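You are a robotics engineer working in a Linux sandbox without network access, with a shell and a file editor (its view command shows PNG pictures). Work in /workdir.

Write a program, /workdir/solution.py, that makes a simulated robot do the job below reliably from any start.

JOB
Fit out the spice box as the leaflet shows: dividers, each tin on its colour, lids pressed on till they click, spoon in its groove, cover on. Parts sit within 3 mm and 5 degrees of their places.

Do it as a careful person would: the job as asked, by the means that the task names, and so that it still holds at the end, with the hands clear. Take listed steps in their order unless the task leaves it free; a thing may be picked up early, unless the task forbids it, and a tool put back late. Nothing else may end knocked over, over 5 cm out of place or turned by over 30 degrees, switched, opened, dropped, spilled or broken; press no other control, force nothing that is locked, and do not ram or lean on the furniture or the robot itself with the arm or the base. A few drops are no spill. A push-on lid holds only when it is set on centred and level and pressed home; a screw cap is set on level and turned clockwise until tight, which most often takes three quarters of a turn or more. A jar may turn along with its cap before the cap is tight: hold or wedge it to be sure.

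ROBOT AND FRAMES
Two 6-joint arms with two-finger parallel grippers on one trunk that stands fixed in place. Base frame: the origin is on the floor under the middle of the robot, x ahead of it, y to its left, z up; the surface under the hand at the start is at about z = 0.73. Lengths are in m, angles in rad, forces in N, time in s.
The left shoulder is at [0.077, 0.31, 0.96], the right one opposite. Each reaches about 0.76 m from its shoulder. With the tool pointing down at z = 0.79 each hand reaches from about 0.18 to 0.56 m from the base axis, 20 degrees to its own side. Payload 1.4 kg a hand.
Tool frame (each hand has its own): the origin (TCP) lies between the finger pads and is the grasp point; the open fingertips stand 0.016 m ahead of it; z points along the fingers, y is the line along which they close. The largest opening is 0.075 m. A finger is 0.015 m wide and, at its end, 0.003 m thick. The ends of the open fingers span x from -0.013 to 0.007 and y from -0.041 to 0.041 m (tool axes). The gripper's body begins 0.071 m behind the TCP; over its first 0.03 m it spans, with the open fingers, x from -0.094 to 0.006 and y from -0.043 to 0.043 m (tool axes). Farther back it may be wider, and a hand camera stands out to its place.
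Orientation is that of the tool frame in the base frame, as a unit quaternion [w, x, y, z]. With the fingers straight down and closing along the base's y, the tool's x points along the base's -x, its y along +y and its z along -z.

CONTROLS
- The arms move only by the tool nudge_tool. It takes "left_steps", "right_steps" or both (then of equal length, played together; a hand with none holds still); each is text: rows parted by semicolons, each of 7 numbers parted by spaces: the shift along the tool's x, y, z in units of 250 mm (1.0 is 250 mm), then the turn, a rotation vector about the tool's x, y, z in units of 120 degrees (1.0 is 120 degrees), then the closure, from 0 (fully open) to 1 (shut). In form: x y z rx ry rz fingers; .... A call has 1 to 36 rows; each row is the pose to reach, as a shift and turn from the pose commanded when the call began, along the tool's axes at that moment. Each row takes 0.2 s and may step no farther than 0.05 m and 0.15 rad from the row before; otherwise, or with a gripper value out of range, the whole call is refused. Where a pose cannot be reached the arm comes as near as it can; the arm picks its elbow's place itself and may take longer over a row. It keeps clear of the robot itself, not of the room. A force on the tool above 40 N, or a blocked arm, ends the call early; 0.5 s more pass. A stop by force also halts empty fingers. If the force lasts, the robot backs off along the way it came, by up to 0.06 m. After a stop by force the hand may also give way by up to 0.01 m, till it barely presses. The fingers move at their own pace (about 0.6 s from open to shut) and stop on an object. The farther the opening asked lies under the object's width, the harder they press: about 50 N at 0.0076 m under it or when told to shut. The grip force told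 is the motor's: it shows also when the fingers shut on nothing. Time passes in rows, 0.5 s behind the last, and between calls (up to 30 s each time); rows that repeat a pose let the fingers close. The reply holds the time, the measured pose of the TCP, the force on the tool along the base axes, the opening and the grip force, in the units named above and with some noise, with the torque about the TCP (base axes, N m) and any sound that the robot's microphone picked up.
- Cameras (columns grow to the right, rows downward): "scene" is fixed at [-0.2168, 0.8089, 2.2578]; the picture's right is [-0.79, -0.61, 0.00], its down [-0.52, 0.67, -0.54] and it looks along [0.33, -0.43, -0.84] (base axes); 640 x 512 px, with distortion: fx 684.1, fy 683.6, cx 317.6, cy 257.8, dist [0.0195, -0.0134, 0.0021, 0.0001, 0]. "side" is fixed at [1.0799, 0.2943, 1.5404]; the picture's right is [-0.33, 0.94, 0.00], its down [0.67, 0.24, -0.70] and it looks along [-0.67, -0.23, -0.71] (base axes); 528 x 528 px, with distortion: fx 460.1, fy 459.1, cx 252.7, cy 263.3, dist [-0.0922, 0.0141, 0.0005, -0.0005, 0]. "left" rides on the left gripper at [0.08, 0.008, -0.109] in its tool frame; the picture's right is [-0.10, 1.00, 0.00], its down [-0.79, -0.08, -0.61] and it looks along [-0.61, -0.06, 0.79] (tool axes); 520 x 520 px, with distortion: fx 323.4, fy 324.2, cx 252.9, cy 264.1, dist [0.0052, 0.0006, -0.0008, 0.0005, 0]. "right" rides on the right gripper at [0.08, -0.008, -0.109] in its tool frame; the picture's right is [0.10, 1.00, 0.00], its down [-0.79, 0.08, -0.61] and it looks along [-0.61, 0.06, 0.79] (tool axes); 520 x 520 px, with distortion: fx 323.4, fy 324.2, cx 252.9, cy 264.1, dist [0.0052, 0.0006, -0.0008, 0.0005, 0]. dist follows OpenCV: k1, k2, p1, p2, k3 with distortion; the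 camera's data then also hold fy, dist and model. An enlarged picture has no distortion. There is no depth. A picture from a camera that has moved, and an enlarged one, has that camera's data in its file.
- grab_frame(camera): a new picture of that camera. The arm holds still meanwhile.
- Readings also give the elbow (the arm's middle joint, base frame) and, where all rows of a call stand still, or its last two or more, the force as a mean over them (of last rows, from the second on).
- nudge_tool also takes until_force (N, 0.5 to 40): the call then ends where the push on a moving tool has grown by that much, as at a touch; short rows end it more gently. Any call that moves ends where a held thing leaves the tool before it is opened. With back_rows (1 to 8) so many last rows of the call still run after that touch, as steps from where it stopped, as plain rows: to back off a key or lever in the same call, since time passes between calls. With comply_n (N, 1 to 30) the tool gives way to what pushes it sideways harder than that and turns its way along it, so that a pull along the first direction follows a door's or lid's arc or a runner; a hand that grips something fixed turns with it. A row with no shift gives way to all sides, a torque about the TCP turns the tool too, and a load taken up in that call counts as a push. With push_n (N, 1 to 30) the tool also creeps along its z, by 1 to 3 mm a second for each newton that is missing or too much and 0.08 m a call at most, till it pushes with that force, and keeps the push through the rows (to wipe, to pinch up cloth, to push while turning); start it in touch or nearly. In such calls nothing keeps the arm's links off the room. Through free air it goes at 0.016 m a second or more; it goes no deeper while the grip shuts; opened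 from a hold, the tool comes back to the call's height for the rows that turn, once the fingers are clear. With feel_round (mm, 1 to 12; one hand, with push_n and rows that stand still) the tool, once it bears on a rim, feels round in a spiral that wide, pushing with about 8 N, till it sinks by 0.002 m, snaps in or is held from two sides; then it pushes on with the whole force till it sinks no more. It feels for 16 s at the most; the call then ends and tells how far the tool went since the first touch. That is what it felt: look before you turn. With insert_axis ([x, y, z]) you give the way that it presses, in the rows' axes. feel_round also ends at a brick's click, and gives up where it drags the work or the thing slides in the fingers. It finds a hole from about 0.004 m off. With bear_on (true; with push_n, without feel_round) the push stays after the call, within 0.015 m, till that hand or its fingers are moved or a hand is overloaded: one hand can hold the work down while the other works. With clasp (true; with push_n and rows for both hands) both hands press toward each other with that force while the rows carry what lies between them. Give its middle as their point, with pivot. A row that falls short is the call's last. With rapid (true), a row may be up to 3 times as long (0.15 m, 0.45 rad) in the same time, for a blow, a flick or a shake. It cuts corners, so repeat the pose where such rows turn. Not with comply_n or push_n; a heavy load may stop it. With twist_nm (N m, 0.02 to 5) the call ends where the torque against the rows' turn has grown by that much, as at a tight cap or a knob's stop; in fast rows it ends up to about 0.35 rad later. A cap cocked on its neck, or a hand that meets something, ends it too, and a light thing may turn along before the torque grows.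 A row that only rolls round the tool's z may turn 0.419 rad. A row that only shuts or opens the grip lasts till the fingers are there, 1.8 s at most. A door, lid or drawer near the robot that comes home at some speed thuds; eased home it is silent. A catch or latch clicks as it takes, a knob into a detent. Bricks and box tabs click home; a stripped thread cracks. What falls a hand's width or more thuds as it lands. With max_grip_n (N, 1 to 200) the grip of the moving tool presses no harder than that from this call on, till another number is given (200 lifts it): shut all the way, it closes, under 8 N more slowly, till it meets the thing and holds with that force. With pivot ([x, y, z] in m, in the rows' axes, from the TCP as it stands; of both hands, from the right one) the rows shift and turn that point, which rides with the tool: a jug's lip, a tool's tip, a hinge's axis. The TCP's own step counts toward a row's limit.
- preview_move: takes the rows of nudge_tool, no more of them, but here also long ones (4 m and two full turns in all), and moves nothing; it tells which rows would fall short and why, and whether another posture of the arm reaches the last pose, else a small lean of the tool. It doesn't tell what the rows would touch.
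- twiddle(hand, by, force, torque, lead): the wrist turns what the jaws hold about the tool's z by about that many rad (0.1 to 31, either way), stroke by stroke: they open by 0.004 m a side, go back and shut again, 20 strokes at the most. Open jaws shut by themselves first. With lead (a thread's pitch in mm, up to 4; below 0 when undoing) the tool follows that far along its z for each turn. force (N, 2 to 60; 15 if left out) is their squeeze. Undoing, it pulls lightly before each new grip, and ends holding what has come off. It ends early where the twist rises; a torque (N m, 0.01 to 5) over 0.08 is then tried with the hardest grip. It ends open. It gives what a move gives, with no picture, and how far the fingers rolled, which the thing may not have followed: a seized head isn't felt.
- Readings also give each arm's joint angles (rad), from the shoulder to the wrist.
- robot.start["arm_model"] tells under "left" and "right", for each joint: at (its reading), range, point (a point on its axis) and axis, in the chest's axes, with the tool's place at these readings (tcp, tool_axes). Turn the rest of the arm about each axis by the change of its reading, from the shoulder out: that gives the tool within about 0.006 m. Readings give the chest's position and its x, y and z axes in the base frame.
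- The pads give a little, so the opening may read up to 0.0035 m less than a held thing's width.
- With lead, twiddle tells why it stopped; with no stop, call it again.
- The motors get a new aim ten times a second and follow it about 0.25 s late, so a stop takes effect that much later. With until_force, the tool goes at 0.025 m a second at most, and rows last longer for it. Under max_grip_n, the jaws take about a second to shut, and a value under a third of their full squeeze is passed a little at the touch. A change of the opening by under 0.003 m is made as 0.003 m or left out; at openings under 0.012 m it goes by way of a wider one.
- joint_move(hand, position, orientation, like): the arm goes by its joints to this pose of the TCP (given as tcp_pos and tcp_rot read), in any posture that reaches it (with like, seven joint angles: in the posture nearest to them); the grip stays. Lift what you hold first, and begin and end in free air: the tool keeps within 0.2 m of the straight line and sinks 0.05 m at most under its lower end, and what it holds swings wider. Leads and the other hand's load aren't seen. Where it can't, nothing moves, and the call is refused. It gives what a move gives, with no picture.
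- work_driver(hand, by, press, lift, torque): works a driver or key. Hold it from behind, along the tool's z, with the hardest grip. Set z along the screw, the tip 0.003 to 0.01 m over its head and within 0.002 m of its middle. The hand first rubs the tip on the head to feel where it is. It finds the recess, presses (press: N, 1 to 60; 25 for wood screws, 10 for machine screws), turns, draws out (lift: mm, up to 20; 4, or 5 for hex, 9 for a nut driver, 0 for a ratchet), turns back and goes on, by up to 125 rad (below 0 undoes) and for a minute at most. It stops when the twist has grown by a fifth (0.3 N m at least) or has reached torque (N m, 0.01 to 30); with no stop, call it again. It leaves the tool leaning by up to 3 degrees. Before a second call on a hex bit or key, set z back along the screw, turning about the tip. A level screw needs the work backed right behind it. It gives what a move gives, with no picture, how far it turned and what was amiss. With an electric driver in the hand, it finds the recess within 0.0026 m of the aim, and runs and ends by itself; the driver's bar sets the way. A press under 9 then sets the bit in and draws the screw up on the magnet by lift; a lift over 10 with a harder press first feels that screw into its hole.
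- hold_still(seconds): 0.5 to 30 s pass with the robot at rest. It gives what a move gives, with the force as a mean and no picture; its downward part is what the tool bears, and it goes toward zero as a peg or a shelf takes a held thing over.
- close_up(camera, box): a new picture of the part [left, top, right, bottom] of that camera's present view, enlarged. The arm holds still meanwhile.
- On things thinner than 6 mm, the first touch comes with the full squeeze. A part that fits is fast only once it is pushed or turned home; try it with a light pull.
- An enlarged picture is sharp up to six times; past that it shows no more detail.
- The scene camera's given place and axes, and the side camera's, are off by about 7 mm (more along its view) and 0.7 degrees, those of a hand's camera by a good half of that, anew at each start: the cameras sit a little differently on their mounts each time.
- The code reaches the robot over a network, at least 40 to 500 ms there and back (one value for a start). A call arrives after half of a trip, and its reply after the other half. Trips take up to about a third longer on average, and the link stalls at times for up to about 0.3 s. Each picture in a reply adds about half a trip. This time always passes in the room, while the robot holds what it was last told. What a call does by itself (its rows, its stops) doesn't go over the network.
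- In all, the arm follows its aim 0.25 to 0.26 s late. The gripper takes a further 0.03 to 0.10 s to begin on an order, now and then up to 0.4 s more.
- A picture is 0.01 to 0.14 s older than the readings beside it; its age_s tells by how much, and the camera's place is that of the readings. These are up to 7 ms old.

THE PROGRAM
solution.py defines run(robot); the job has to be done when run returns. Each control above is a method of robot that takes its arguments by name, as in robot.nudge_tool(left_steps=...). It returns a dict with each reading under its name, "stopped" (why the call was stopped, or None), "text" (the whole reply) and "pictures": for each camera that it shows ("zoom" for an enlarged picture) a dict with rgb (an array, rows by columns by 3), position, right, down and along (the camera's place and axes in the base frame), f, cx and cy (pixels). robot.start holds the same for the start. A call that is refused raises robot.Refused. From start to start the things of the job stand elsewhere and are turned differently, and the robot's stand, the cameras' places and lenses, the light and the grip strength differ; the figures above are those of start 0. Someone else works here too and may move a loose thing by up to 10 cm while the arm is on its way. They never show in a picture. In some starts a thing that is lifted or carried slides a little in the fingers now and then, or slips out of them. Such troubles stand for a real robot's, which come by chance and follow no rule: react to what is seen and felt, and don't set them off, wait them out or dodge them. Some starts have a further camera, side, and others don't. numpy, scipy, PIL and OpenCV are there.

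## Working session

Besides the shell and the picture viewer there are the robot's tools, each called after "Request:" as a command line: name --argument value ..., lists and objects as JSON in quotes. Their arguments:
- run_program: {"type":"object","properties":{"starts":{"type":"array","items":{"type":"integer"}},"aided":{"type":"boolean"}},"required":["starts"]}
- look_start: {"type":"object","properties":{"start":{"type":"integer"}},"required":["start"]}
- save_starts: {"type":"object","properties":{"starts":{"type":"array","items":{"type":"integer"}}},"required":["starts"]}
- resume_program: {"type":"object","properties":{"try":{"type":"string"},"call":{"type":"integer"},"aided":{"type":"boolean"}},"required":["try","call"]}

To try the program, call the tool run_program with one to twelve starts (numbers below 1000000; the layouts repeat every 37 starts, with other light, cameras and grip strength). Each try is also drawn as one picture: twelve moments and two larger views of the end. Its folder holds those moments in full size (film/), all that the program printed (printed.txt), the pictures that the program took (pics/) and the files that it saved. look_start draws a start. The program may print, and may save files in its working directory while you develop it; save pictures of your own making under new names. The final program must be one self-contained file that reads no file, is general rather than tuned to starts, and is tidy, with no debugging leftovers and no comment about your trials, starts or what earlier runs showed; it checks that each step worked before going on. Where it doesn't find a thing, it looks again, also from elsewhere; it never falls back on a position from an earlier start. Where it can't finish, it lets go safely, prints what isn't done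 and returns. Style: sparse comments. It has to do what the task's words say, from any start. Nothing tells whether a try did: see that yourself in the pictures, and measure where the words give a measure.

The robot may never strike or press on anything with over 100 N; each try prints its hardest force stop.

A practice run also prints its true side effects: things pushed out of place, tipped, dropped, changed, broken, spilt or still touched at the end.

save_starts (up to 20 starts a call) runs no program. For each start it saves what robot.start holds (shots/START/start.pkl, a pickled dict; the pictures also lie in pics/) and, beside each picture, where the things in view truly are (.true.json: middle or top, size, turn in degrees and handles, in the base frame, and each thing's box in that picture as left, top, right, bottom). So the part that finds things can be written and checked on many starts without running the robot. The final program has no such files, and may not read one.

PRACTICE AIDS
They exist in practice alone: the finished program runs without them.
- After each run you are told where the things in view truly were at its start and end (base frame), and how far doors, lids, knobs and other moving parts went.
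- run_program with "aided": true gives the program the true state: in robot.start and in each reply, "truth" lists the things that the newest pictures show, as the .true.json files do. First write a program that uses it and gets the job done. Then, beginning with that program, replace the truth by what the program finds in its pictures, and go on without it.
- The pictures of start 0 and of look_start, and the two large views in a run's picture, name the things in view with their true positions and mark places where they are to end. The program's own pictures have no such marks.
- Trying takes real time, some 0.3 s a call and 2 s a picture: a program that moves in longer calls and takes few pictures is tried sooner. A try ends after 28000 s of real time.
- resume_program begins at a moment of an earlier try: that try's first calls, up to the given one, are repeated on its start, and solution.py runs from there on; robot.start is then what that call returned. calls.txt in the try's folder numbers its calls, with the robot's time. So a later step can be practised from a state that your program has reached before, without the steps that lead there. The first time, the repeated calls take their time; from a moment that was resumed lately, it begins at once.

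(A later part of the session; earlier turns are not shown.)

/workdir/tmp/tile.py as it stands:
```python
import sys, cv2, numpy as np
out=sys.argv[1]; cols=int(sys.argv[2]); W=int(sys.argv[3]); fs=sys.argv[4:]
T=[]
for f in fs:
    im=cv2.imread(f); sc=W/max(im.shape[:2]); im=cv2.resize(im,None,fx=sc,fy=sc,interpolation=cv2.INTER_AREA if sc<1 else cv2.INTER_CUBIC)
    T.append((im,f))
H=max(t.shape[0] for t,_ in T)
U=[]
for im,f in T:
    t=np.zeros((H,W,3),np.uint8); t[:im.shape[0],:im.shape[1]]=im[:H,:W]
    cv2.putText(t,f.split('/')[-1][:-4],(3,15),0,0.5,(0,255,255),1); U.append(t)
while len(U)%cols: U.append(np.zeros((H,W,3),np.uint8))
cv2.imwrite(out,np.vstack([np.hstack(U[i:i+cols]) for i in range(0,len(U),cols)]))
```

```bash
cd /workdir; cat src/fit.py src/core.py src/tones.py
```

```text
from core import *  #dev

ANY, SKIP = np.zeros(3), np.full(3, np.nan)
LIGHTER = unit([1, 1, 1])
WARMER = unit([0.55, 0.2, -0.75])


class Shape:
    """A thing's edges and solids in its own frame.

    An edge has a face on its left and one on its right, and an expected change of log colour:
    `rim` from the thing to what lies behind it, `crease` from the left face to the right one.
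    """

    def __init__(self):
        self.rows = np.zeros((0, 7, 3))
        self.walls, self.blocks, self.drums = [], [], []
        self.trust = 1.0

    def add(self, *columns):
        self.rows = np.concatenate([self.rows, np.stack(np.broadcast_arrays(*columns, self.trust), 1)])

    def line(self, a, b, left=UP, right=UP, rim=SKIP, crease=SKIP, step=0.004):
        a, b = np.asarray(a, float), np.asarray(b, float)
        n = max(2, round(np.linalg.norm(b - a) / step))
        self.add(a + np.outer((np.arange(n) + 0.5) / n, b - a), unit(b - a), left, right, rim, crease)

    def outline(self, corners, z, rim=SKIP, crease=SKIP, face="top", step=0.004):
        """A level polygon, anticlockwise: a solid's top or foot, a hole's mouth, or paint."""
        for a, b in zip(corners, np.roll(corners, -1, 0)):
            a, b = np.r_[a, z], np.r_[b, z]
            self.line(a, b, *self.faces(face, unit(np.cross(b - a, UP))), rim, crease, step)

    def corners(self, corners, z0, z1, rim):
        """The upright edges of a prism, where they stand against what lies behind it."""
        sides = unit(np.cross(np.insert(np.roll(corners, -1, 0) - corners, 2, 0, 1), UP))
        for at, before, after in zip(corners, np.roll(sides, 1, 0), sides):
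            self.line(np.r_[at, z0], np.r_[at, z1], before, after, rim, step=0.002)

    def ring(self, r, z, rim=SKIP, crease=SKIP, face="top", at=(0, 0), n=48):
        a = np.linspace(0, 2 * np.pi, n, endpoint=False)
        out = np.column_stack([np.cos(a), np.sin(a), 0 * a])
        self.add(np.r_[at, z] + r * out, np.cross(UP, out), *self.faces(face, out), rim, crease)

    @staticmethod
    def faces(face, out):
        slope = 0.8 * out + 0.6 * UP
        return {"top": (UP, out), "foot": (out, -UP), "mouth": (-out, UP), "paint": (UP, UP), "band": (out, out),
                "above slope": (UP, slope), "below slope": (slope, out)}[face]

    def block(self, low, high):
        self.blocks.append((low, high))

    def edges(self, eye):
        """Points, tangents, expected contrasts and weights of the edges that face the eye."""
        P, D, left, right, rim, crease, trust = self.rows.transpose(1, 0, 2)
        look = unit(eye - P)
        a, b = np.sum(left * look, 1, keepdims=True), np.sum(right * look, 1, keepdims=True)
        want = np.where((a > 0) & (b > 0), crease, np.where(a > 0, rim, -rim))
        ok = (np.maximum(a, b)[:, 0] > 0.12) & ~np.isnan(want[:, 0])
        parts = [(P[ok], D[ok], want[ok], trust[ok, 0])]
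        for r, z0, z1, rim in self.walls:
            far = np.hypot(*eye[:2])
            for side in (1, -1) if far > 1.5 * r else ():
                a = np.arctan2(eye[1], eye[0]) + side * np.arccos(r / far)
                P = np.array([[r * np.cos(a), r * np.sin(a), z] for z in np.arange(z0, z1, 0.0015)])
                parts.append((P, np.tile(side * UP, (len(P), 1)), np.tile(rim, (len(P), 1)), np.ones(len(P))))
        return [np.concatenate(c) for c in zip(*parts)]

    def hides(self, eye, P, grow=0.0):
        """Which of the points P lie behind one of the solids."""
        d = P - eye
        d = np.where(np.abs(d) < 1e-9, 1e-9, d)
        end = 1 - 0.0003 / np.linalg.norm(d, axis=1)
        hidden = np.zeros(len(P), bool)
        for low, high in self.blocks:
            t0, t1 = (np.subtract(low, grow) - eye) / d, (np.add(high, grow) - eye) / d
            hidden |= np.maximum(np.minimum(t0, t1).max(1), 0) < np.minimum(np.maximum(t0, t1).min(1), end)
        for r, z0, z1 in self.drums:
            a, b = np.sum(d[:, :2] ** 2, 1), d[:, :2] @ eye[:2]
            root = np.sqrt(np.maximum(b * b - a * (eye[:2] @ eye[:2] - (r + grow) ** 2), 0))
            t0, t1 = (z0 - grow - eye[2]) / d[:, 2], (z1 + grow - eye[2]) / d[:, 2]
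            enter = np.maximum((-b - root) / a, np.minimum(t0, t1))
            hidden |= np.maximum(enter, 0) < np.minimum(np.minimum((-b + root) / a, np.maximum(t0, t1)), end)
        return hidden

    def distance(self, P):
        """How far each of the points P lies outside the solids."""
        gaps = [np.maximum(low - P, P - high) for low, high in self.blocks]
        gaps += [np.column_stack([np.hypot(P[:, 0], P[:, 1]) - r, np.maximum(z0 - P[:, 2], P[:, 2] - z1)])
                 for r, z0, z1 in self.drums]
        return np.min([np.linalg.norm(np.maximum(g, 0), axis=1) + np.minimum(g.max(1), 0) for g in gaps], 0)


class Group:
    """Shapes that keep their poses to each other."""

    def __init__(self, parts):
        self.parts = parts

    def edges(self, eye):
        found = []
        for shape, T in self.parts:
            P, D, want, trust = shape.edges(apply(inv(T), eye))
            found.append((apply(T, P), D @ T[:3, :3].T, want, trust))
        return [np.concatenate(c) for c in zip(*found)]

    def hides(self, eye, P, grow=0.0):
        return np.any([shape.hides(apply(inv(T), eye), apply(inv(T), P), grow) for shape, T in self.parts], 0)


class Trace:
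    """A shape's visible edges in one view, with the picture's contrast across each of them."""

    def __init__(self, view, shape, T, others, reach):
        self.view = view
        eye = apply(inv(T), view.T[:3, 3])
        P, D, want, trust = shape.edges(eye)
        W = apply(T, P)
        ok = (apply(inv(view.T), W)[:, 2] > 0.02) & view.clear(view.project(W)) & ~shape.hides(eye, P, -0.0001)
        for other, pose in others:
            ok[ok] = ~other.hides(apply(inv(pose), view.T[:3, 3]), apply(inv(pose), W[ok]), 0.001)
        along = view.project(apply(T, P + 1e-4 * D)) - view.project(W)
        scale = view.f[0] / np.linalg.norm(P - eye, axis=1)
        ok &= np.linalg.norm(along, axis=1) > 2e-5 * scale
        self.P, self.trust, self.scale, want, along = P[ok], trust[ok], scale[ok], want[ok], unit(along[ok])
        self.uv, self.normal = view.project(W[ok]), np.column_stack([-along[:, 1], along[:, 0]])
        if not ok.any():
            return
        self.span = int(np.clip(reach * np.median(self.scale), 3, 70))
        self.steps = np.arange(-self.span, self.span + 1.0)
        at = self.uv[:, None] + self.normal[:, None] * np.arange(-self.span - 2, self.span + 3)[:, None]
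        strip = sum(view.sample(at + k * along[:, None]) for k in (-1.5, -0.5, 0.5, 1.5)) / 4
        self.slope = strip[:, 2:] - strip[:, :-2]
        logs = np.log(strip + 12)
        change = logs[:, 3:-1] - logs[:, 1:-3]
        score = np.where(want.any(1)[:, None], np.einsum("nsc,nc->ns", change, want), np.linalg.norm(change, axis=2))
        self.score = np.maximum(score, 0) * view.clear(at[:, 2:-2])

    def jacobian(self, T):
        """How each edge moves across itself, in pixels, with a twist of the thing."""
        C = inv(self.view.T) @ T
        X, n = apply(C, self.P), self.normal * self.view.f
        g = np.column_stack([n, -np.sum(n * X[:, :2], 1) / X[:, 2]]) / X[:, 2:] @ C[:3, :3]
        return np.hstack([g, np.cross(self.P, g)])

    def match(self, faint):
        s, i = self.score, np.arange(len(self.P))
        peak = (s >= np.roll(s, 1, 1)) & (s >= np.roll(s, -1, 1)) & (s > faint)
        best = np.argmax(peak * s ** 0.5 * np.exp(-1.5 * (self.steps / self.span) ** 2), 1)
        self.found = peak[i, best] & (np.abs(self.steps[best]) < self.span)
        line = np.einsum("nsc,nc->ns", self.slope, unit(self.slope[i, best + 1]))
        a, b, c = line[i, best], line[i, best + 1], line[i, best + 2]
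        fine = np.clip(0.5 * (c - a) / np.maximum(2 * b - a - c, 1e-3), -0.8, 0.8)
        self.seen = self.uv + self.normal * (self.steps[best] + fine)[:, None]
        self.weight = self.found * self.trust * np.minimum(s[i, best] / (3 * faint), 1)

    def miss(self, T):
        return np.sum((self.seen - self.view.project(apply(T, self.P))) * self.normal, 1)


class Fit:
    """The pose T that lays a shape's edges on those in the views, near a guess.

    The guess's spread `sigma` and the range to `search` are twists of the frame `about`, given in the shape's.
    """

    def __init__(self, views, shape, guess, sigma, others=(), search=None, reach=(0.003, 0.0015, 0.001), faint=0.05,
                 about=np.eye(4)):
        R = about[:3, :3]
        self.basis = np.block([[R, np.cross(about[:3, 3], R.T).T], [0 * R, R]])
        self.T, self.support, self.count, self.info = guess, 0.0, 0, np.zeros((6, 6))
        self.look = lambda r: [t for t in (Trace(v, shape, self.T, others, r) for v in views) if len(t.P)]
        if search is not None:
            self.search(np.asarray(search, float))
        prior = np.linalg.inv(self.basis * np.square(sigma) @ self.basis.T)
        for r in reach:
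            self.traces = self.look(r)
            if not self.traces:
                self.support = self.count = 0
                return
            for t in self.traces:
                t.match(faint)
            weight = np.concatenate([t.weight for t in self.traces])
            span = np.concatenate([np.full(len(t.P), t.span) for t in self.traces])
            J = np.vstack([t.jacobian(self.T) for t in self.traces])
            for soft in (0.4, 0.3, 0.2, 0.15, 0.15):
                miss = np.concatenate([t.miss(self.T) for t in self.traces])
                w = weight / (1 + (miss / (soft * span)) ** 2) ** 2
                self.info = (J.T * w) @ J
                pull = (J.T * w) @ miss - prior @ untwist(inv(guess) @ self.T)
                self.T = self.T @ twist(np.linalg.solve(self.info + prior, pull))
        self.good = (weight > 0) & (np.abs(miss) < np.maximum(0.3 * span, 0.9))
        self.support, self.count = self.good.mean(), int(self.good.sum())
        self.spread = np.sqrt(np.diag(np.linalg.inv(self.info + prior)))

    def search(self, half):
        """Move to the best pose on a grid of this half width in each of the six freedoms."""
        traces = self.look(0.001)
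        if not traces:
            return
        lever = np.r_[1, 1, 1, np.full(3, max(np.linalg.norm(t.P, axis=1).max() for t in traces))]
        used = np.count_nonzero(half)
        cell = max((np.prod(2 * (half * lever)[half > 0]) / 6000) ** (1 / used), 0.0005)
        axes = [np.linspace(-h, h, 1 + 2 * int(np.ceil(h * k / cell))) for h, k in zip(half, lever)]
        grid = np.stack(np.meshgrid(*axes), -1).reshape(-1, 6).astype(np.float32)
        total = np.zeros(len(grid))
        for t in self.look(np.linalg.norm(half * lever) + 0.001):
            score = (t.score / (t.score + 0.2)).astype(np.float32)
            wide = int(cell * np.median(t.scale) / 2)
            score = cv2.dilate(score, np.ones((1, 2 * wide + 1), np.uint8))
            score = np.pad(score, ((0, 0), (1, 1)))
            J = (t.jacobian(self.T) @ self.basis).astype(np.float32)
            for i in range(len(J)):
                total += score[i, np.clip(grid @ J[i] + t.span + 1.5, 0, 2 * t.span + 2).astype(int)]
        best = np.argmax(total * (1 - 0.03 * np.sum((grid / np.maximum(half, 1e-9)) ** 2, 1)))
        self.T = self.T @ twist(self.basis @ grid[best])
import contextlib
import functools
import itertools

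import cv2
import numpy as np
from scipy.optimize import linear_sum_assignment
from scipy.spatial import cKDTree
from scipy.spatial.transform import Rotation

UP = np.array([0.0, 0.0, 1.0])


def unit(v):
    v = np.asarray(v, float)
    return v / (np.linalg.norm(v, axis=-1, keepdims=True) + 1e-12)


def wrap(a, period=2 * np.pi):
    return (a + period / 2) % period - period / 2


def rot(w):
    return cv2.Rodrigues(np.asarray(w, float).reshape(3, 1))[0]


def rotvec(R):
    return Rotation.from_matrix(R).as_rotvec()


def frame(p=(0, 0, 0), R=None):
    T = np.eye(4)
    T[:3, 3] = p
    if R is not None:
        T[:3, :3] = R
    return T


def flat(x, y, z=0.0, yaw=0.0):
    return frame((x, y, z), rot(UP * yaw))


def inv(T):
    return frame(-T[:3, :3].T @ T[:3, 3], T[:3, :3].T)


def apply(T, P):
    return np.asarray(P, float) @ T[:3, :3].T + T[:3, 3]


def twist(d):
    return frame(d[:3], rot(d[3:]))


def untwist(T):
    return np.r_[T[:3, 3], rotvec(T[:3, :3])]


def yaw_of(T):
    return float(np.arctan2(T[1, 0], T[0, 0]))


def tilt_of(T):
    return float(np.arccos(np.clip(abs(T[2, 2]), 0, 1)))


def upright(T, pitched=False):
    """T without its tilt, or with no other tilt than that of its x axis."""
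    return flat(*T[:3, 3], yaw_of(T)) @ frame(R=rot([0, -np.arcsin(T[2, 0]) * pitched, 0]))


def orthonormal(R):
    U, _, Vt = np.linalg.svd(R)
    return U @ Vt


def from_quat(q):
    return Rotation.from_quat([q[1], q[2], q[3], q[0]]).as_matrix()


def to_quat(R):
    x, y, z, w = Rotation.from_matrix(R).as_quat()
    return [float(w), float(x), float(y), float(z)]


class View:
    """A picture with its lens and the camera's pose T in the base frame."""

    def __init__(self, pic):
        self.rgb = np.asarray(pic["rgb"])
        self.img = self.rgb.astype(np.float32)
        self.h, self.w = self.rgb.shape[:2]
        self.f = np.array([pic["f"], pic.get("fy", pic["f"])], float)
        self.c = np.array([pic["cx"], pic["cy"]], float)
        self.dist = np.array(pic.get("dist", np.zeros(5)), float)
        axes = np.column_stack([pic["right"], pic["down"], pic["along"]])
        self.told = frame(pic["position"], orthonormal(axes))
        self.T = self.told
        self.blocked = np.zeros((self.h, self.w), np.uint8)
        self.tones = None

    def pixels(self, Pc):
        """Pixels of points given in the camera's frame."""
        xy = Pc[..., :2] / np.maximum(Pc[..., 2:], 1e-4)
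        if self.dist.any():
            k1, k2, p1, p2, k3 = self.dist
            x, y = xy[..., 0], xy[..., 1]
            r2 = np.minimum(x * x + y * y, 2.0)
            s = 1 + r2 * (k1 + r2 * (k2 + r2 * k3))
            xy = np.stack([x * s + 2 * p1 * x * y + p2 * (r2 + 2 * x * x),
                           y * s + p1 * (r2 + 2 * y * y) + 2 * p2 * x * y], -1)
        return xy * self.f + self.c

    def project(self, P):
        return self.pixels(apply(inv(self.T), P))

    def bearings(self, uv):
        uv = np.asarray(uv, float)
        xy = (uv - self.c) / self.f
        for _ in range(6 if self.dist.any() else 0):
            xy = xy + (uv - self.pixels(np.concatenate([xy, np.ones_like(xy[..., :1])], -1))) / self.f
        return np.concatenate([xy, np.ones_like(xy[..., :1])], -1)

    def on_plane(self, uv, z):
        d = self.bearings(uv) @ self.T[:3, :3].T
        return self.T[:3, 3] + d * (z - self.T[2, 3]) / np.minimum(d[..., 2:], -1e-3)

    def clear(self, uv):
        """Which pixels lie in the picture and not behind the gripper."""
        u, v = np.clip(uv[..., 0], 0, self.w - 1).astype(int), np.clip(uv[..., 1], 0, self.h - 1).astype(int)
        return (u > 1) & (u < self.w - 3) & (v > 1) & (v < self.h - 3) & (self.blocked[v, u] == 0)

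    def block(self, P, margin):
        """Mark the hull of these points as hidden."""
        P = apply(inv(self.T), P)
        P = P[P[:, 2] > 0.03 * np.hypot(P[:, 0], P[:, 1])]
        if len(P):
            hull = cv2.convexHull((P[:, :2] / P[:, 2:] * self.f + self.c).astype(np.int32))
            cv2.fillConvexPoly(self.blocked, hull, 1)
            cv2.polylines(self.blocked, [hull], True, 1, int(self.f[0] * margin))

    def sample(self, uv, img=None):
        img = self.img if img is None else img
        uv = np.asarray(uv, np.float32)
        n = uv.size // 2
        grid = np.zeros((max(1, -(-n // 1024)) * 1024, 2), np.float32)
        grid[:n] = uv.reshape(-1, 2)
        out = cv2.remap(img, grid.reshape(-1, 1024, 2), None, cv2.INTER_LINEAR, borderMode=cv2.BORDER_REPLICATE)
        return out.reshape((-1,) + img.shape[2:])[:n].reshape(uv.shape[:-1] + img.shape[2:])
from core import *  #dev

# Log colour of each material: red less green, blue less green, green less the table's; then their spreads.
MATERIALS = {
    "table": (0.16, -0.29, 0.0, 0.06, 0.09, 0.6),
    "red": (0.9, -0.1, -0.9, 0.28, 0.15, 0.6),
    "yellow": (0.19, -1.15, -0.1, 0.12, 0.35, 0.7),
    "green": (-0.55, -0.53, -0.3, 0.3, 0.2, 0.6),
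    "blue": (-0.33, 0.45, -0.55, 0.25, 0.25, 0.6),
    "purple": (0.35, 0.52, -0.75, 0.18, 0.28, 0.6),
    "black": (0.02, -0.01, -1.0, 0.09, 0.12, 0.5),
    "felt": (0.9, 0.2, -1.1, 0.3, 0.15, 0.6),
    "brown": (0.36, -0.17, -0.75, 0.15, 0.1, 0.45),
    "steel": (-0.02, 0.0, 0.05, 0.08, 0.1, 0.5),
    "paper": (0.01, -0.03, 0.1, 0.07, 0.1, 0.5),
    "knob": (0.0, 0.0, -0.85, 0.1, 0.12, 0.3),
    "brass": (0.18, -0.75, 0.0, 0.15, 0.25, 0.7),
    "cinnamon": (0.45, -0.26, -0.68, 0.08, 0.08, 0.35),
    "ginger": (0.18, -0.38, -0.08, 0.05, 0.06, 0.35),
    "seeds": (-0.05, -0.5, -0.18, 0.09, 0.09, 0.45),
    "pepper": (0.05, -0.02, -1.12, 0.06, 0.07, 0.35),
    "cloves": (0.21, -0.07, -1.05, 0.06, 0.07, 0.35),
}
FILLINGS = {"red": "cinnamon", "yellow": "ginger", "green": "seeds", "blue": "seeds", "black": "pepper",
            "purple": "cloves"}


def tones(view):
    """Log colours with the camera's cast and exposure taken out, judged by the table's wood."""
    logs = np.log(cv2.GaussianBlur(view.img, (0, 0), 0.8) + 10)
    out = np.dstack([logs[..., 0] - logs[..., 1], logs[..., 2] - logs[..., 1], logs[..., 1]])
    some = out[::4, ::4][(view.blocked[::4, ::4] == 0) & (view.img[::4, ::4].max(2) < 250)]
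    some, wood = some[some[:, 2] > np.log(70)], np.array([0.16, -0.29, np.log(140)])
    found = wood
    for radius in (0.2, 0.12, 0.1):
        near = some[np.linalg.norm(some[:, :2] - found[:2], axis=1) < radius]
        found = np.median(near, 0) if len(near) > 150 else found
    return (out - found + [*wood[:2], 0]).astype(np.float32)


def likeness(view, material, pixels):
    """How like a material these pixels are; the table is bare where it shows no edges."""
    if view.tones is None:
        colours = tones(view)
        light = cv2.GaussianBlur(colours[..., 2], (0, 0), 1.2)
        edges = cv2.dilate(np.abs(light - cv2.GaussianBlur(light, (0, 0), 3)), np.ones((5, 5), np.uint8))
        view.tones = np.dstack([colours, edges]).reshape(-1, 4).astype(np.float16)
    seen = view.tones[pixels].astype(np.float32)
    m = np.array(MATERIALS["table" if material == "bare" else material], np.float32)
    like = 1 / (1 + (np.sum(((seen[:, :3] - m[:3]) / m[3:]) ** 2, 1) / 2) ** 3)
    return like / (1 + (seen[:, 3] / 0.05) ** 4) if material == "bare" else like
```

```bash
cd /workdir; cat src/shapes.py devkit.py tmp/rp.py tmp/ed.py tmp/tr.py
```

```text
from fit import *  #dev
from tones import *  #dev

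TABLE = 0.73
FLOOR = 0.01
NECK = 0.035
SPOTS = {"red": (0.06, 0.03), "yellow": (0.0, 0.03), "green": (-0.06, 0.03),
         "blue": (0.06, -0.03), "black": (0.0, -0.03), "purple": (-0.06, -0.03)}
FINGER = np.array([[6.3, 23.5, -52.4], [5.5, 7.7, -12.4], [5.4, 2.9, 15.2], [4.4, 0.5, 15.7],
                   [-6.1, 0.5, 15.7], [-18.9, 0.45, 1.25], [-54, 2.7, -38.6]]) / 1000


def finger_shape(opening):
    s = Shape()
    for side in (1, -1):
        V = ((FINGER + [0, opening / 2, 0]) * [1, side, 1])[::side]
        for a, b in zip(V, V[1:]):
            s.line(a, b, [1, 0, 0], [1, 0, 0], crease=LIGHTER, step=0.0012 if max(a[2], b[2]) > 0.01 else 0.003)
    return s


def gripper_parts(opening):
    """Convex sets of points, in the tool's frame, that hold the fingers and the gripper's body."""
    parts = [np.array([[x, y, z] for x in (-0.09, 0.006) for y in (-0.05, 0.05) for z in (-0.069, -0.11)])]
    for side in (1, -1):
        V = np.vstack([FINGER, [[0.007, 0.002, -0.07], [0.007, 0.025, -0.07], [-0.07, 0.025, -0.07],
                                [-0.07, 0.002, -0.07], [0.0055, 0, -0.0124], [-0.031, 0, -0.0124]]])
        V = (V + [0, opening / 2, 0]) * [1, side, 1]
        parts += [V[V[:, 2] > -0.013], V[V[:, 2] < -0.012]]
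    return parts


@functools.cache
def hand_points(opening):
    """Points on the hand in the tool's frame, and how much room each one wants."""
    z = np.r_[15.7, 13:-12:-3, -16:-71:-9] / 1000
    back = np.interp(-z, -FINGER[4:, 2], FINGER[4:, 0])
    thick = np.interp(-z, -FINGER[2::-1, 2], FINGER[2::-1, 1])
    finger = np.array([[0.0055 + (b - 0.0055) * s, opening / 2 + t * k, h]
                       for h, b, t in zip(z, back, thick) for s in np.linspace(0, 1, 5) for k in (0, 1)])
    body = np.vstack([lattice((-0.094, -0.045, -0.2), (0.006, 0.045, -0.071), 0.022),
                      lattice((0.03, -0.03, -0.15), (0.1, 0.03, -0.1), 0.022)])
    finger = np.vstack([finger, lattice((-0.08, opening / 2, -0.08), (0, opening / 2 + 0.022, -0.065), 0.022)])
    P = np.vstack([finger, finger * [1, -1, 1], body])
    return P, np.clip(-0.1 * P[:, 2], 0, 0.01)


def lattice(low, high, step):
    axes = [np.linspace(a, b, int((b - a) / step + 1.5)) for a, b in zip(low, high)]
    return np.stack(np.meshgrid(*axes), -1).reshape(-1, len(axes))


def oblong(x0, x1, y0, y1):
    return np.array([[x0, y0], [x1, y0], [x1, y1], [x0, y1]])


def contrast(inside, outside):
    """The direction of the change in log colour from one material to another."""
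    a, b, light = np.subtract(MATERIALS[outside][:3], MATERIALS[inside][:3])
    return unit([light + a, light, light + b])


def box_shape():
    """The box, from the middle of its six spots on its floor."""
    s = Shape()
    s.trust = 3
    for colour, at in SPOTS.items():
        s.ring(0.0228, 0, crease=contrast(colour, "table"), face="paint", at=at, n=28)
    s.trust = 1
    s.outline(oblong(-0.0878, 0.0878, -0.0578, 0.0578), 0, crease=-LIGHTER, face="paint")
    s.trust = 0.3
    s.outline(oblong(-0.0877, 0.0877, -0.0578, 0.0578), 0.028, rim=LIGHTER, crease=LIGHTER, face="mouth")
    s.outline(oblong(-0.0621, 0.0621, -0.0943, -0.064), 0.028, rim=ANY, crease=LIGHTER, face="mouth")
    lip, shoulder = oblong(-0.0932, 0.0932, -0.0998, 0.0632), oblong(-0.0994, 0.0994, -0.106, 0.0694)
    s.outline(lip, 0.0278, crease=-LIGHTER)
    s.trust = 0.6
    s.outline(lip, 0.0278, rim=LIGHTER, face="above slope")
    s.outline(shoulder, 0.02, rim=LIGHTER, crease=-LIGHTER, face="below slope")
    s.corners(shoulder, -FLOOR, 0.019, LIGHTER)
    s.trust = 0.1
    s.outline(shoulder, -FLOOR, rim=LIGHTER, face="foot")
    for x0, x1, y0, y1, z in [(-93, -88, -99.5, 63, 27.5), (88, 93, -99.5, 63, 27.5),
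                              (-93, 93, 58, 63, 27.5), (-93, 93, -64, -58, 27.5),
                              (-93, 93, -99.5, -94.5, 27.5), (-99, -93, -106, 69, 20),
                              (93, 99, -106, 69, 20), (-99, 99, 63, 69, 20),
                              (-99, 99, -106, -94.5, 20), (-99, 99, -106, 69, 0)]:
        s.block(np.array([x0, y0, -10]) / 1000, np.array([x1, y1, z]) / 1000)
    return s


def tin_shape(colour):
    s = Shape()
    label = LIGHTER if colour == "black" else contrast(colour, "table")
    s.ring(0.02367, 0.0075, crease=label, face="band", n=36)
    s.ring(0.02367, 0.031, crease=-label, face="band", n=36)
    s.ring(0.021, 0.0416, crease=LIGHTER, rim=-LIGHTER, face="mouth")
    s.ring(0.0227, 0.0416, rim=-LIGHTER, crease=-LIGHTER)
    s.drums += [(0.022, 0, 0.0417), (0.0234, 0, 0.0345)]
    return s


def lid_shape():
    s = Shape()
    s.ring(0.02505, 0.00835, rim=WARMER, crease=-LIGHTER, n=80)
    s.ring(0.00705, 0.0233, rim=LIGHTER, n=24)
    s.walls.append((0.00715, 0.018, 0.023, LIGHTER))
    s.drums += [(0.0056, 0.008, 0.017), (0.007, 0.017, 0.023), (0.0245, 0, 0.0082)]
    return s


def divider_shape(half, notches=()):
    """A divider, from the middle of its lower edge; without notches on top it has one below."""
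    s, foot = Shape(), oblong(-half, half, -0.0024, 0.0024)
    ends = [-half, *(x + dx for x in notches for dx in (-0.003, 0.003)), half]
    for x0, x1 in zip(ends[::2], ends[1::2]):
        s.outline(oblong(x0 + 0.0002, x1 - 0.0002, -0.0024, 0.0024), 0.0258, rim=ANY, crease=-LIGHTER, step=0.0015)
    s.outline(foot, 0.0002, rim=ANY, face="foot", step=0.003)
    s.corners(foot, 0.001, 0.025, ANY)
    low = 0.014 if notches else 0.001
    for x, side in itertools.product(ends[1:-1] or (-0.003, 0.003), (1, -1)):
        s.line((x, side * 0.0024, low), (x, side * 0.0024, low + 0.011), (0, side, 0), (0, side, 0), crease=ANY, step=0.0015)
    s.block((-half + 0.0005, -0.0021, 0.0005), (half - 0.0005, 0.0021, 0.0255))
    return s


def rack_shape():
    s = Shape()
    s.outline(oblong(-0.054, 0.054, -0.0475, 0.0475), 0.006, rim=contrast("brown", "table"))
    for x0, x1 in ((-0.0475, -0.0365), (0.0365, 0.0475)):
        for y0, y1 in ((-0.0475, -0.0375), (-0.0305, -0.0035), (0.0035, 0.0305), (0.0375, 0.0475)):
            s.outline(oblong(x0, x1, y0, y1), 0.016, crease=-LIGHTER, rim=ANY)
            s.block((x0 + 0.001, y0 + 0.001, 0), (x1 - 0.001, y1 - 0.001, 0.015))
    s.block((-0.053, -0.0465, 0), (0.053, 0.0465, 0.005))
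    return s


def spoon_shape():
    """The spoon, from the middle of its length, with its bowl toward +x."""
    s = Shape()
    handle = [[0.023, 0.00237, 0.0034], [-0.0538, 0.00424, 0.0025], [-0.0538, -0.00424, 0.0025], [0.023, -0.00237, 0.0034]]
    for a, b in zip(handle, handle[1:]):
        s.line(a, b, crease=WARMER, step=0.002)
    a = np.linspace(-2.8, 2.8, 36)
    s.add(np.column_stack([0.0383 + 0.0152 * np.cos(a), 0.01055 * np.sin(a), 0.0062 + 0 * a]),
          unit(np.column_stack([-0.0152 * np.sin(a), 0.01055 * np.cos(a), 0 * a])), UP, UP, SKIP, WARMER)
    s.block((-0.054, -0.004, 0), (0.023, 0.004, 0.002))
    s.block((0.025, -0.009, 0), (0.052, 0.009, 0.003))
    return s


def cover_shape():
    s = Shape()
    foot, gold = oblong(-0.0992, 0.0992, -0.0875, 0.0875), contrast("brass", "brown")
    s.outline(foot, 0, rim=LIGHTER, face="foot")
    s.corners(foot, 0, 0.049, LIGHTER)
    s.outline(oblong(-0.0988, 0.0988, -0.0871, 0.0871), 0.05, rim=LIGHTER)
    s.outline(oblong(-0.0877, 0.0877, -0.076, 0.076), 0.05, crease=gold, face="paint")
    s.outline(oblong(-0.0855, 0.0855, -0.0738, 0.0738), 0.05, crease=-gold, face="paint")
    s.ring(0.0141, 0.0517, crease=gold, face="paint", n=24)
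    s.ring(0.0098, 0.0746, rim=ANY, n=24)
    s.drums += [(0.007, 0.05, 0.066), (0.0108, 0.066, 0.0725)]
    s.block((-0.099, -0.087, 0), (0.099, 0.087, 0.0495))
    return s


def leaflet_shape():
    """The leaning leaflet and its stand as steps, from the middle of its lower edge."""
    s = Shape()
    for z in np.arange(0, 0.26, 0.02):
        s.block((0.577 * z, -0.215, 0), (0.25, 0.215, z + 0.02))
    return s
import sys; sys.path.insert(0,'/workdir'); sys.path.insert(0,'/workdir/src')
import pickle, time
class Rec:
    """logs every call"""
    def __init__(s,robot):
        s._r=robot; s.base=0; s.start=robot.start; s.Refused=robot.Refused
        s.log=[('start',{},{k:v for k,v in robot.start.items() if k!='pictures'},0)]; s.t0=time.time()
    def __getattr__(s,name):
        def f(**k):
            r=getattr(s._r,name)(**k)
            s.log.append((name,k,{a:b for a,b in r.items() if a!='pictures'},time.time()-s.t0)); return r
        return f
    def count(s): return len(s.log)-1+s.base
    def save(s): pickle.dump(s.log,open('log.pkl','wb'))
import os, glob, traceback, numpy as np
np.set_printoptions(precision=1,suppress=True,linewidth=170)
def key(r): return '_'.join('%.4f'%v for v in [r['t']/100,*r['left_tcp_pos'],*r['right_tcp_pos']])
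def checkpoint(job,name):
    """pickle the job with the number of calls made so far"""
    R=job.link.robot
    if R.log[-1][0] in('grab_frame','close_up'): job.link.call('hold_still',seconds=.5)
    job.debug=None
    if job.trip is not None: job.trip.views=None
    job.__dict__.pop('after',None)
    for a in job.arms:
        if a.lens is not None: a.lens=__import__('copy').copy(a.lens); a.lens.rgb=a.lens.img=a.lens.tones=a.lens.blocked=None
    job.link.robot=None; last=job.link.last; job.link.last={k:v for k,v in last.items() if k not in('pictures','truth')}
    n=len(R.log)-1+R.base; os.makedirs('/workdir/ck',exist_ok=True)
    pickle.dump((job,n,name),open(f'/workdir/ck/{key(last)}.pkl','wb')); job.link.robot=R; job.link.last=last
    print(f'{name}@{n}',end=' ',flush=True)
def restore(R):
    if R.start['t']==0: return None
    vec=lambda k:np.array(k.split('_'),float); me=vec(key(R.start))
    f=min(glob.glob('/workdir/ck/*.pkl'),key=lambda f:np.linalg.norm(vec(os.path.basename(f)[:-4])-me)); print('restored, off by %.4f'%np.linalg.norm(vec(os.path.basename(f)[:-4])-me))
    job,R.base,name=pickle.load(open(f,'rb')); job.link.robot=R; job.link.last=R.start; job.stage=name; return job
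def mm(d): return ' '.join(f'{v:.1f}' for v in np.r_[np.asarray(d[:3])*1e3,np.degrees(d[3:])])
def harness(f):
    def run(robot):
        R=Rec(robot)
        try: f(R)
        except Exception: print('\n'.join(traceback.format_exc().splitlines()[-7:]))
        finally: R.save()
    return run
def refresh(J):
    """take shapes, grasps and the like from the current code"""
    import job
    class S: start=J.start0; Refused=Exception
    N=job.Job(S())
    for a,b in zip(J.world.things,N.world.things):
        for k,v in b.__dict__.items():
            if k not in('T','done','riders','last','tin','fast','tries') and not (a.kind=='lid' and k in('seat','name')) or k not in a.__dict__: a.__dict__[k]=v
    for a,b in [(J,N),(J.link,N.link),(J.world,N.world),*zip(J.arms,N.arms)]:
        for k,v in b.__dict__.items(): a.__dict__.setdefault(k,v)
    for a in J.arms:
        if a.lens is None: a.look()
def begin(R):
    import job
    J=restore(R)
    if J is None:
        J=job.Job(R); J.start0={k:v for k,v in R.start.items() if k not in('pictures','truth')}; J.survey(); checkpoint(J,'S')
    else: refresh(J)
    job.Job.after=lambda s,t: t.done and checkpoint(s,t.kind[0]+str(s.world.parts.index(t)))
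    return J

def note(*words): print(*words,file=open('notes.txt','a'))
def snap(job,fits):
    import cv2
    from core import apply
    ims={}
    for f in fits:
        k=0
        for t in getattr(f,'traces',[]):
            im=ims.setdefault(id(t.view),np.ascontiguousarray((255*(t.view.img[:,:,::-1]/255)**.75).astype(np.uint8)))
            g=f.good[k:k+len(t.P)] if f.count else np.zeros(len(t.P),bool); k+=len(t.P)
            uv=t.view.project(apply(f.T,t.P)) if f is fits[-1] else t.uv
            for (u,v),ok in zip(np.rint(uv).astype(int),g):
                if 0<=v<im.shape[0] and 0<=u<im.shape[1]: im[v,u]=((0,255,0) if ok else (255,0,255)) if f is fits[-1] else ((255,255,0) if ok else (0,0,255))
    if ims: cv2.imwrite('d%04d.png'%job.link.robot.count(),np.hstack([cv2.resize(i,(520,520)) for i in ims.values()]))
def which(R):
    d=[np.linalg.norm(np.r_[R.start['left_tcp_pos'],R.start['right_tcp_pos']]-v) for v in np.load('/workdir/tmp/homes.npy')]
    return int(np.argmin(d))
"""replay a recorded run offline from a checkpoint: J=replay('036_start21','s0',stop) ; then call J.work() inside `with until():`"""
import sys; sys.path.insert(0,'/workdir')
from devkit import *; from job import *; import devkit, json, contextlib
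class Stop(BaseException): pass
def loadpic(f):
    p=json.load(open(f[:-4]+'.json')); p['rgb']=cv2.imread(f)[:,:,::-1].copy(); return p
class Player:
    Refused=type('Refused',(Exception,),{})
    def __init__(s,d):
        s.L=pickle.load(open(d+'/log.pkl','rb')); s.d=d
        s.base=int([l for l in open(d+'/calls.txt') if l[0].isdigit()][-1].split()[0])-(len(s.L)-1)
        fs=sorted((f for f in glob.glob(d+'/pics/*.png') if '/000_' not in f),key=lambda f:int(os.path.basename(f).split('_')[0]))
        idx=[i for i,l in enumerate(s.L) if l[0] in('grab_frame','close_up')]; fs=fs[len(fs)-len(idx):]
        s.pic=dict(zip(idx,fs)); s.i=0; s.stop=1e9; s.start=s.L[0][2]; s.log=[('start',)]
    def count(s): return s.i+s.base
    def __getattr__(s,name):
        def f(**k):
            if s.count()>=s.stop or s.i+1>=len(s.L): raise Stop
            if s.L[s.i+1][0]=='hold_still' and name!='hold_still': s.i+=1
            s.i+=1; n,kk,r,_=s.L[s.i]
            if n!=name: print('diverged at',s.count(),n,name); raise Stop
            r=dict(r)
            if s.i in s.pic: r['pictures']={'zoom' if n=='close_up' else k['camera']:loadpic(s.pic[s.i])}
            return r
        return f
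def replay(run,name=None,stop=1e9,start=None):
    """name: checkpoint name, or None for the run's beginning; start: use the latest checkpoint before this call"""
    d=glob.glob(f'/workdir/runs/{run}*')[0]; P=Player(d); P.stop=stop
    os.makedirs('/workdir/tmp/rp',exist_ok=True); os.chdir('/workdir/tmp/rp'); [os.remove(f) for f in glob.glob('*')]
    Job.after=lambda *a:None
    if name is None and start is None:
        J=Job(P); return J
    found=[]
    for i,l in enumerate(P.L):
        if 'left_tcp_pos' in l[2] and os.path.exists(f'/workdir/ck/{key(l[2])}.pkl'):
            J,n,nm=pickle.load(open(f'/workdir/ck/{key(l[2])}.pkl','rb'))
            if nm==name or name is None and n<=start: found.append((J,n))
    J,n=found[-1]; P.i=n-P.base; J.link.robot=P
    for a in J.arms:
        if a.lens is None: a.lens=1
    devkit.refresh(J); return J
@contextlib.contextmanager
def until():
    try: yield
    except Stop: pass
def notes(): print(open('notes.txt').read())
def sub(f,a,b,n=1):
    f='/workdir/src/'+f; s=open(f).read(); assert a in s,(f,a); open(f,'w').write(s.replace(a,b,n))
def between(f,a,b,new):
    f='/workdir/src/'+f; s=open(f).read(); i=s.index(a); j=s.index(b,i) if b else len(s); open(f,'w').write(s[:i]+new+s[j:])
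import sys,pickle,numpy as np
run,name,a,b=sys.argv[1],sys.argv[2],int(sys.argv[3]),int(sys.argv[4])
L=pickle.load(open(f'/workdir/runs/{run}/log.pkl','rb')); last=None
for i in range(a,min(b+1,len(L))):
    r=L[i][2]; t=[(x['centre'],x['yaw'],x['tilt']) for x in r.get('truth',[]) if name in x['name']]
    if t and t!=last: print(i,L[i][0],t); last=t
```

```bash
cd /workdir; for d in runs/0[34]*; do [ -f $d/notes.txt ] || continue; n=$(grep -c " cost " $d/notes.txt); s=$(awk '/ cost /{last=$0} /TROUBLE.*lost its hold/{print substr(last,1,28) "|" $NF}' $d/notes.txt | tr '\n' ';'); [ $n -ge 8 -o -n "$s" ] && echo "$(basename $d) trips=$n $s"; done
```

```text
032_start0 trips=29 
032_start12 trips=21 
032_start3 trips=24 
038_start2 trips=35 
038_start4 trips=40 
038_start7 trips=29 
041_start16 trips=32 
041_start17 trips=28 
041_start19 trips=25 
041_start20 trips=46 
041_start21 trips=31 
041_start23 trips=30 
043_start11 trips=42 
043_start13 trips=25 
043_start20 trips=31 
043_start23 trips=46 
043_start27 trips=42 
043_start34 trips=31 
043_start5 trips=31 cover left final cost 0.20 l|826;
043_start9 trips=40 
044_start13 trips=30 spoon left relay cost 0.11 l|704;
044_start41 trips=28 
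044_start45 trips=24 blue tin left final cost 0.8|295;
044_start48 trips=34 
044_start55 trips=28 
044_start62 trips=21 spoon left final cost 1.30 l|604;
044_start65 trips=25 green tin right relay cost 0|237;
044_start69 trips=31 
```

```bash
cd /workdir; cat tmp/hd.py; grep -n -A32 "^spoon" runs/044_start65/notes.txt | sed 's/|[^|]*| F/F/' | cut -c1-150 | head -60
```

```text
"""held-thing sequences with truth: test the priors of observe"""
from tmp.ev2 import *
CEN=dict(divider=.013,tin=.021,lid=.01165,spoon=.003)
def make(kind,pat='043',every=1):
    out=[]; logs={}; box,lid,tin=box_shape(),lid_shape(),{c:tin_shape(c) for c in SPOTS}
    for s in samples(pat,('obs',)):
        k='lid' if 'lid' in s['name'] else s['name'].split()[-1]
        if k!=kind: continue
        d='/workdir/runs/'+s['run'].strip('/')
        if d not in logs: logs={d:pickle.load(open(d+'/log.pkl','rb'))}
        L=logs[d]; tr=L[s['c']][2]['truth']; B=boxof(tr)@flat(0,OFF-.01825); T=s['seat']@s['X']
        c=[t for t in tr if (t['name']=='tin lid' if kind=='lid' else t['name'].endswith(kind))]
        if not c: continue
        t=min(c,key=lambda t:np.linalg.norm(apply(inv(B),t['centre'])-apply(T,[0,0,CEN[kind]]))); s['t']=apply(inv(B),t['centre']); s['tilt']=t['tilt']
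        if np.linalg.norm(s['t']-T[:3,3])>.05: continue
        s['shape']=s['name']; V=load(s); sc=scene(s,items(s) if kind=='spoon' else [i for i in items(dict(s,name='-'))],tin,lid)
        divs=[(x.shape,x.seat) for x in W.dividers] if kind!='divider' else [] if 'long' in s['name'] else DIV[:1]+(DIV[1:2] if s['seat'][0,3]<0 else [])
        sh=shape_of(s)
        for v in V:
            f=Fit([v],Group([(box,np.eye(4))]+divs),np.eye(4),[.003]*3+[.01]*3,sc+[(sh,T)]); v.T=inv(f.T)@v.T; v.tool=inv(f.T)@v.tool; v.img=None
        s['V'],s['sc']=V,[(box,np.eye(4))]+divs+sc; out.append(s)
    pickle.dump(out,open(f'/workdir/tmp/hd_{kind}.pkl','wb'))
def shape_of(s):
    n=s['name']
    return lid_shape() if 'lid' in n else tin_shape(n.split()[0]) if 'tin' in n else W.dividers['short' in n].shape if 'div' in n else spoon_shape()
def run(tag,kind,stages,show=False,first=None,shape=shape_of):
    last=None; E=[]
    for s in pickle.load(open(f'/workdir/tmp/hd_{kind}.pkl','rb')):
        V=s['V']; sh=shape(s)
        for v in V: v.img=v.rgb.astype(np.float32)
        new=last is None or last[0]!=s['run'] or s['c']-last[1]>8 or last[2]!=s['name']
        if new:
            held=inv(s['views'][0][1])@s['BT']@s['seat']@s['X']
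            if first: held=first(s,held)
        fits=[]
        for sigma,search,enough,worth in stages:
            tool=inv(held); pinch=flat(*apply(tool,[0,0,.007]),np.arctan2(-tool[0,1],tool[1,1]))
            f=Fit(V,sh,V[0].tool@held,sigma,s['sc'],search,FINE,.03,pinch); fits.append((f.count*worth,f))
            if f.support>enough: break
        f=max(fits,key=lambda f:f[0])[1]; held=inv(V[0].tool)@(upright(f.T,True) if kind=="spoon" else f.T); last=s['run'],s['c'],s['name']
        e=(apply(f.T,[0,0,CEN[kind]])-s['t'])*1e3; e=e@s['seat'][:3,:3]; E.append([*e,np.degrees(tilt_of(f.T))-s['tilt'],f.support,len(fits)])
        if show: print(s['run'],s['c'],s['name'][:5],'true z %.0f'%(s['t'][2]*1e3-CEN[kind]*1e3),'err',e,'tilt %.1f %d'%(np.degrees(tilt_of(f.T)),s['tilt']),'%.2f/%d'%(f.support,f.count),len(fits))
        for v in V: v.img=None
    E=np.array(E); print(tag.ljust(10),'mean',np.round(E.mean(0),2).tolist(),'rms',np.round(np.sqrt((E[:,:4]**2).mean(0)),2).tolist(),'max',abs(E[:,:4]).max(0),flush=True)
283:spoon left final cost 0.40 lean 0 bend 0.93 1.87 t 1288.0 call 673
284- one 0.80/84 2.1 -1.1 0.3 -0.3 0.2 -0.8
285- seen 0.80/177 2.5 -1.5 -3.2 -5.2 1.7 -1.2 z -2.4 c 677
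286- seen 0.75/76 -0.0 0.1 0.1 -0.0 -0.0 -0.5 z -2.3 c 679
287- down 2.7 [3.1, 0.1, 8.1]
288- trim 6 -1.1 -0.5 -1.3 -0.3
289- grip 0.0047 54.4
290-  obs 1.2 4.6 59.7 0.0 -2.4 1.7 | 0.79/68 1.7 0.1 2.1 -1.1 -4.2 0.1 F 2.3 c 690
291-  obs -0.6 3.4 25.4 0.0 -0.2 0.5 | 0.73/66 1.6 0.3 2.5 -1.0 -4.6 0.2 F 2.3 c 693
292-  obs -1.7 0.6 11.4 0.0 -0.1 0.6 | 0.83/73 1.6 0.2 2.9 -0.7 -5.1 0.2 F 1.6 c 696
293-  obs 3.1 1.1 5.2 -0.0 0.8 0.5 | 0.70/63 1.4 0.4 3.1 -0.7 -4.6 0.3 F -0.6 c 699
294-  obs -1.5 0.9 4.8 -0.0 0.8 0.8 | 0.81/72 1.0 0.5 3.6 -0.8 -4.2 0.3 F 2.6 c 703
295-  obs -1.2 0.3 4.8 -0.0 1.1 0.8 | 0.83/74 0.6 0.6 3.8 -0.7 -3.5 0.4 F 4.4 c 707
296-  rests -4.5 0.0 2.5 -0.5 0.8 0.9 | 0.85/187 | 0.57/338 -0.0 0.0 -0.1 -0.0 -0.0 -0.1 0.88/420 -0.4 -0.7 0.7 -0.0 0.0 -0.0 c 711
297-   self/others 0.78/151:-1.3,-0.1 0.67/120:-0.4,-0.5 0.44/55:-0.7,-1.2 0.71/107:-0.3,1.8 0.64/125:1.4,-0.6 0.53/80:0.2,0.9
298:spoon left inside cost 0.34 lean 5 bend 1.92 1.92 t 1349.3 call 711
299- seen 0.94/101 -3.3 0.7 0.1 -0.0 -0.0 0.1 z 32.6 c 713
300- seen 0.92/95 -0.8 -0.7 -1.6 -0.0 0.0 0.2 z 31.1 c 715
301- down 5.9 [-2.2, -2.8, 25.7]
302- trim 6 0.1 -4.3 -1.4 -0.2
303- grip 0.0 37.2
304-TROUBLE the spoon is not where it was c 723
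305- find spoon 0 2 0.00 c 729
306- find spoon 1 4 0.25 c 733
307-TROUBLE the spoon is out of reach c 733
308-TROUBLE the spoon is out of reach c 733
309-TROUBLE the spoon is out of reach c 733
310-TROUBLE the spoon is out of reach c 733
311-TROUBLE the spoon is out of reach c 733
312-TROUBLE the spoon is out of reach c 733
313-TROUBLE the spoon is out of reach c 733
314-TROUBLE the spoon is out of reach c 733
315-TROUBLE the spoon is out of reach c 733
316-TROUBLE the spoon is out of reach c 733
317-TROUBLE the spoon is out of reach c 733
318-TROUBLE the spoon is out of reach c 733
```

```bash
cd /workdir; ./py tmp/tile.py tmp/o.png 1 1040 runs/044_start65/d0696.png runs/044_start65/d0707.png runs/044_start65/d0711.png; ./py tmp/tr.py 044_start65 spoon 670 733;  ./py tmp/tr.py 044_start65 box 690 712
```

```text
670 nudge_tool [([0.526, 0.165, 0.733], 91.0, 0)]
686 nudge_tool [([0.535, 0.165, 0.733], 92.0, 0)]
687 nudge_tool [([0.515, 0.161, 0.735], 91.0, 4)]
688 nudge_tool [([0.302, 0.151, 0.822], -85.0, 1)]
691 nudge_tool [([0.301, 0.153, 0.787], -86.0, 3)]
694 nudge_tool [([0.298, 0.153, 0.773], -86.0, 3)]
697 nudge_tool [([0.298, 0.148, 0.766], -86.0, 4)]
700 nudge_tool [([0.298, 0.148, 0.767], -86.0, 4)]
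701 nudge_tool [([0.298, 0.153, 0.765], -86.0, 3)]
704 nudge_tool [([0.298, 0.153, 0.767], -86.0, 3)]
705 nudge_tool [([0.297, 0.152, 0.765], -86.0, 3)]
708 nudge_tool [([0.297, 0.152, 0.763], -86.0, 0)]
690 close_up [([0.358, 0.149, 0.749], -87.0, 0), ([0.422, 0.388, 0.768], -87.0, 0)]
```

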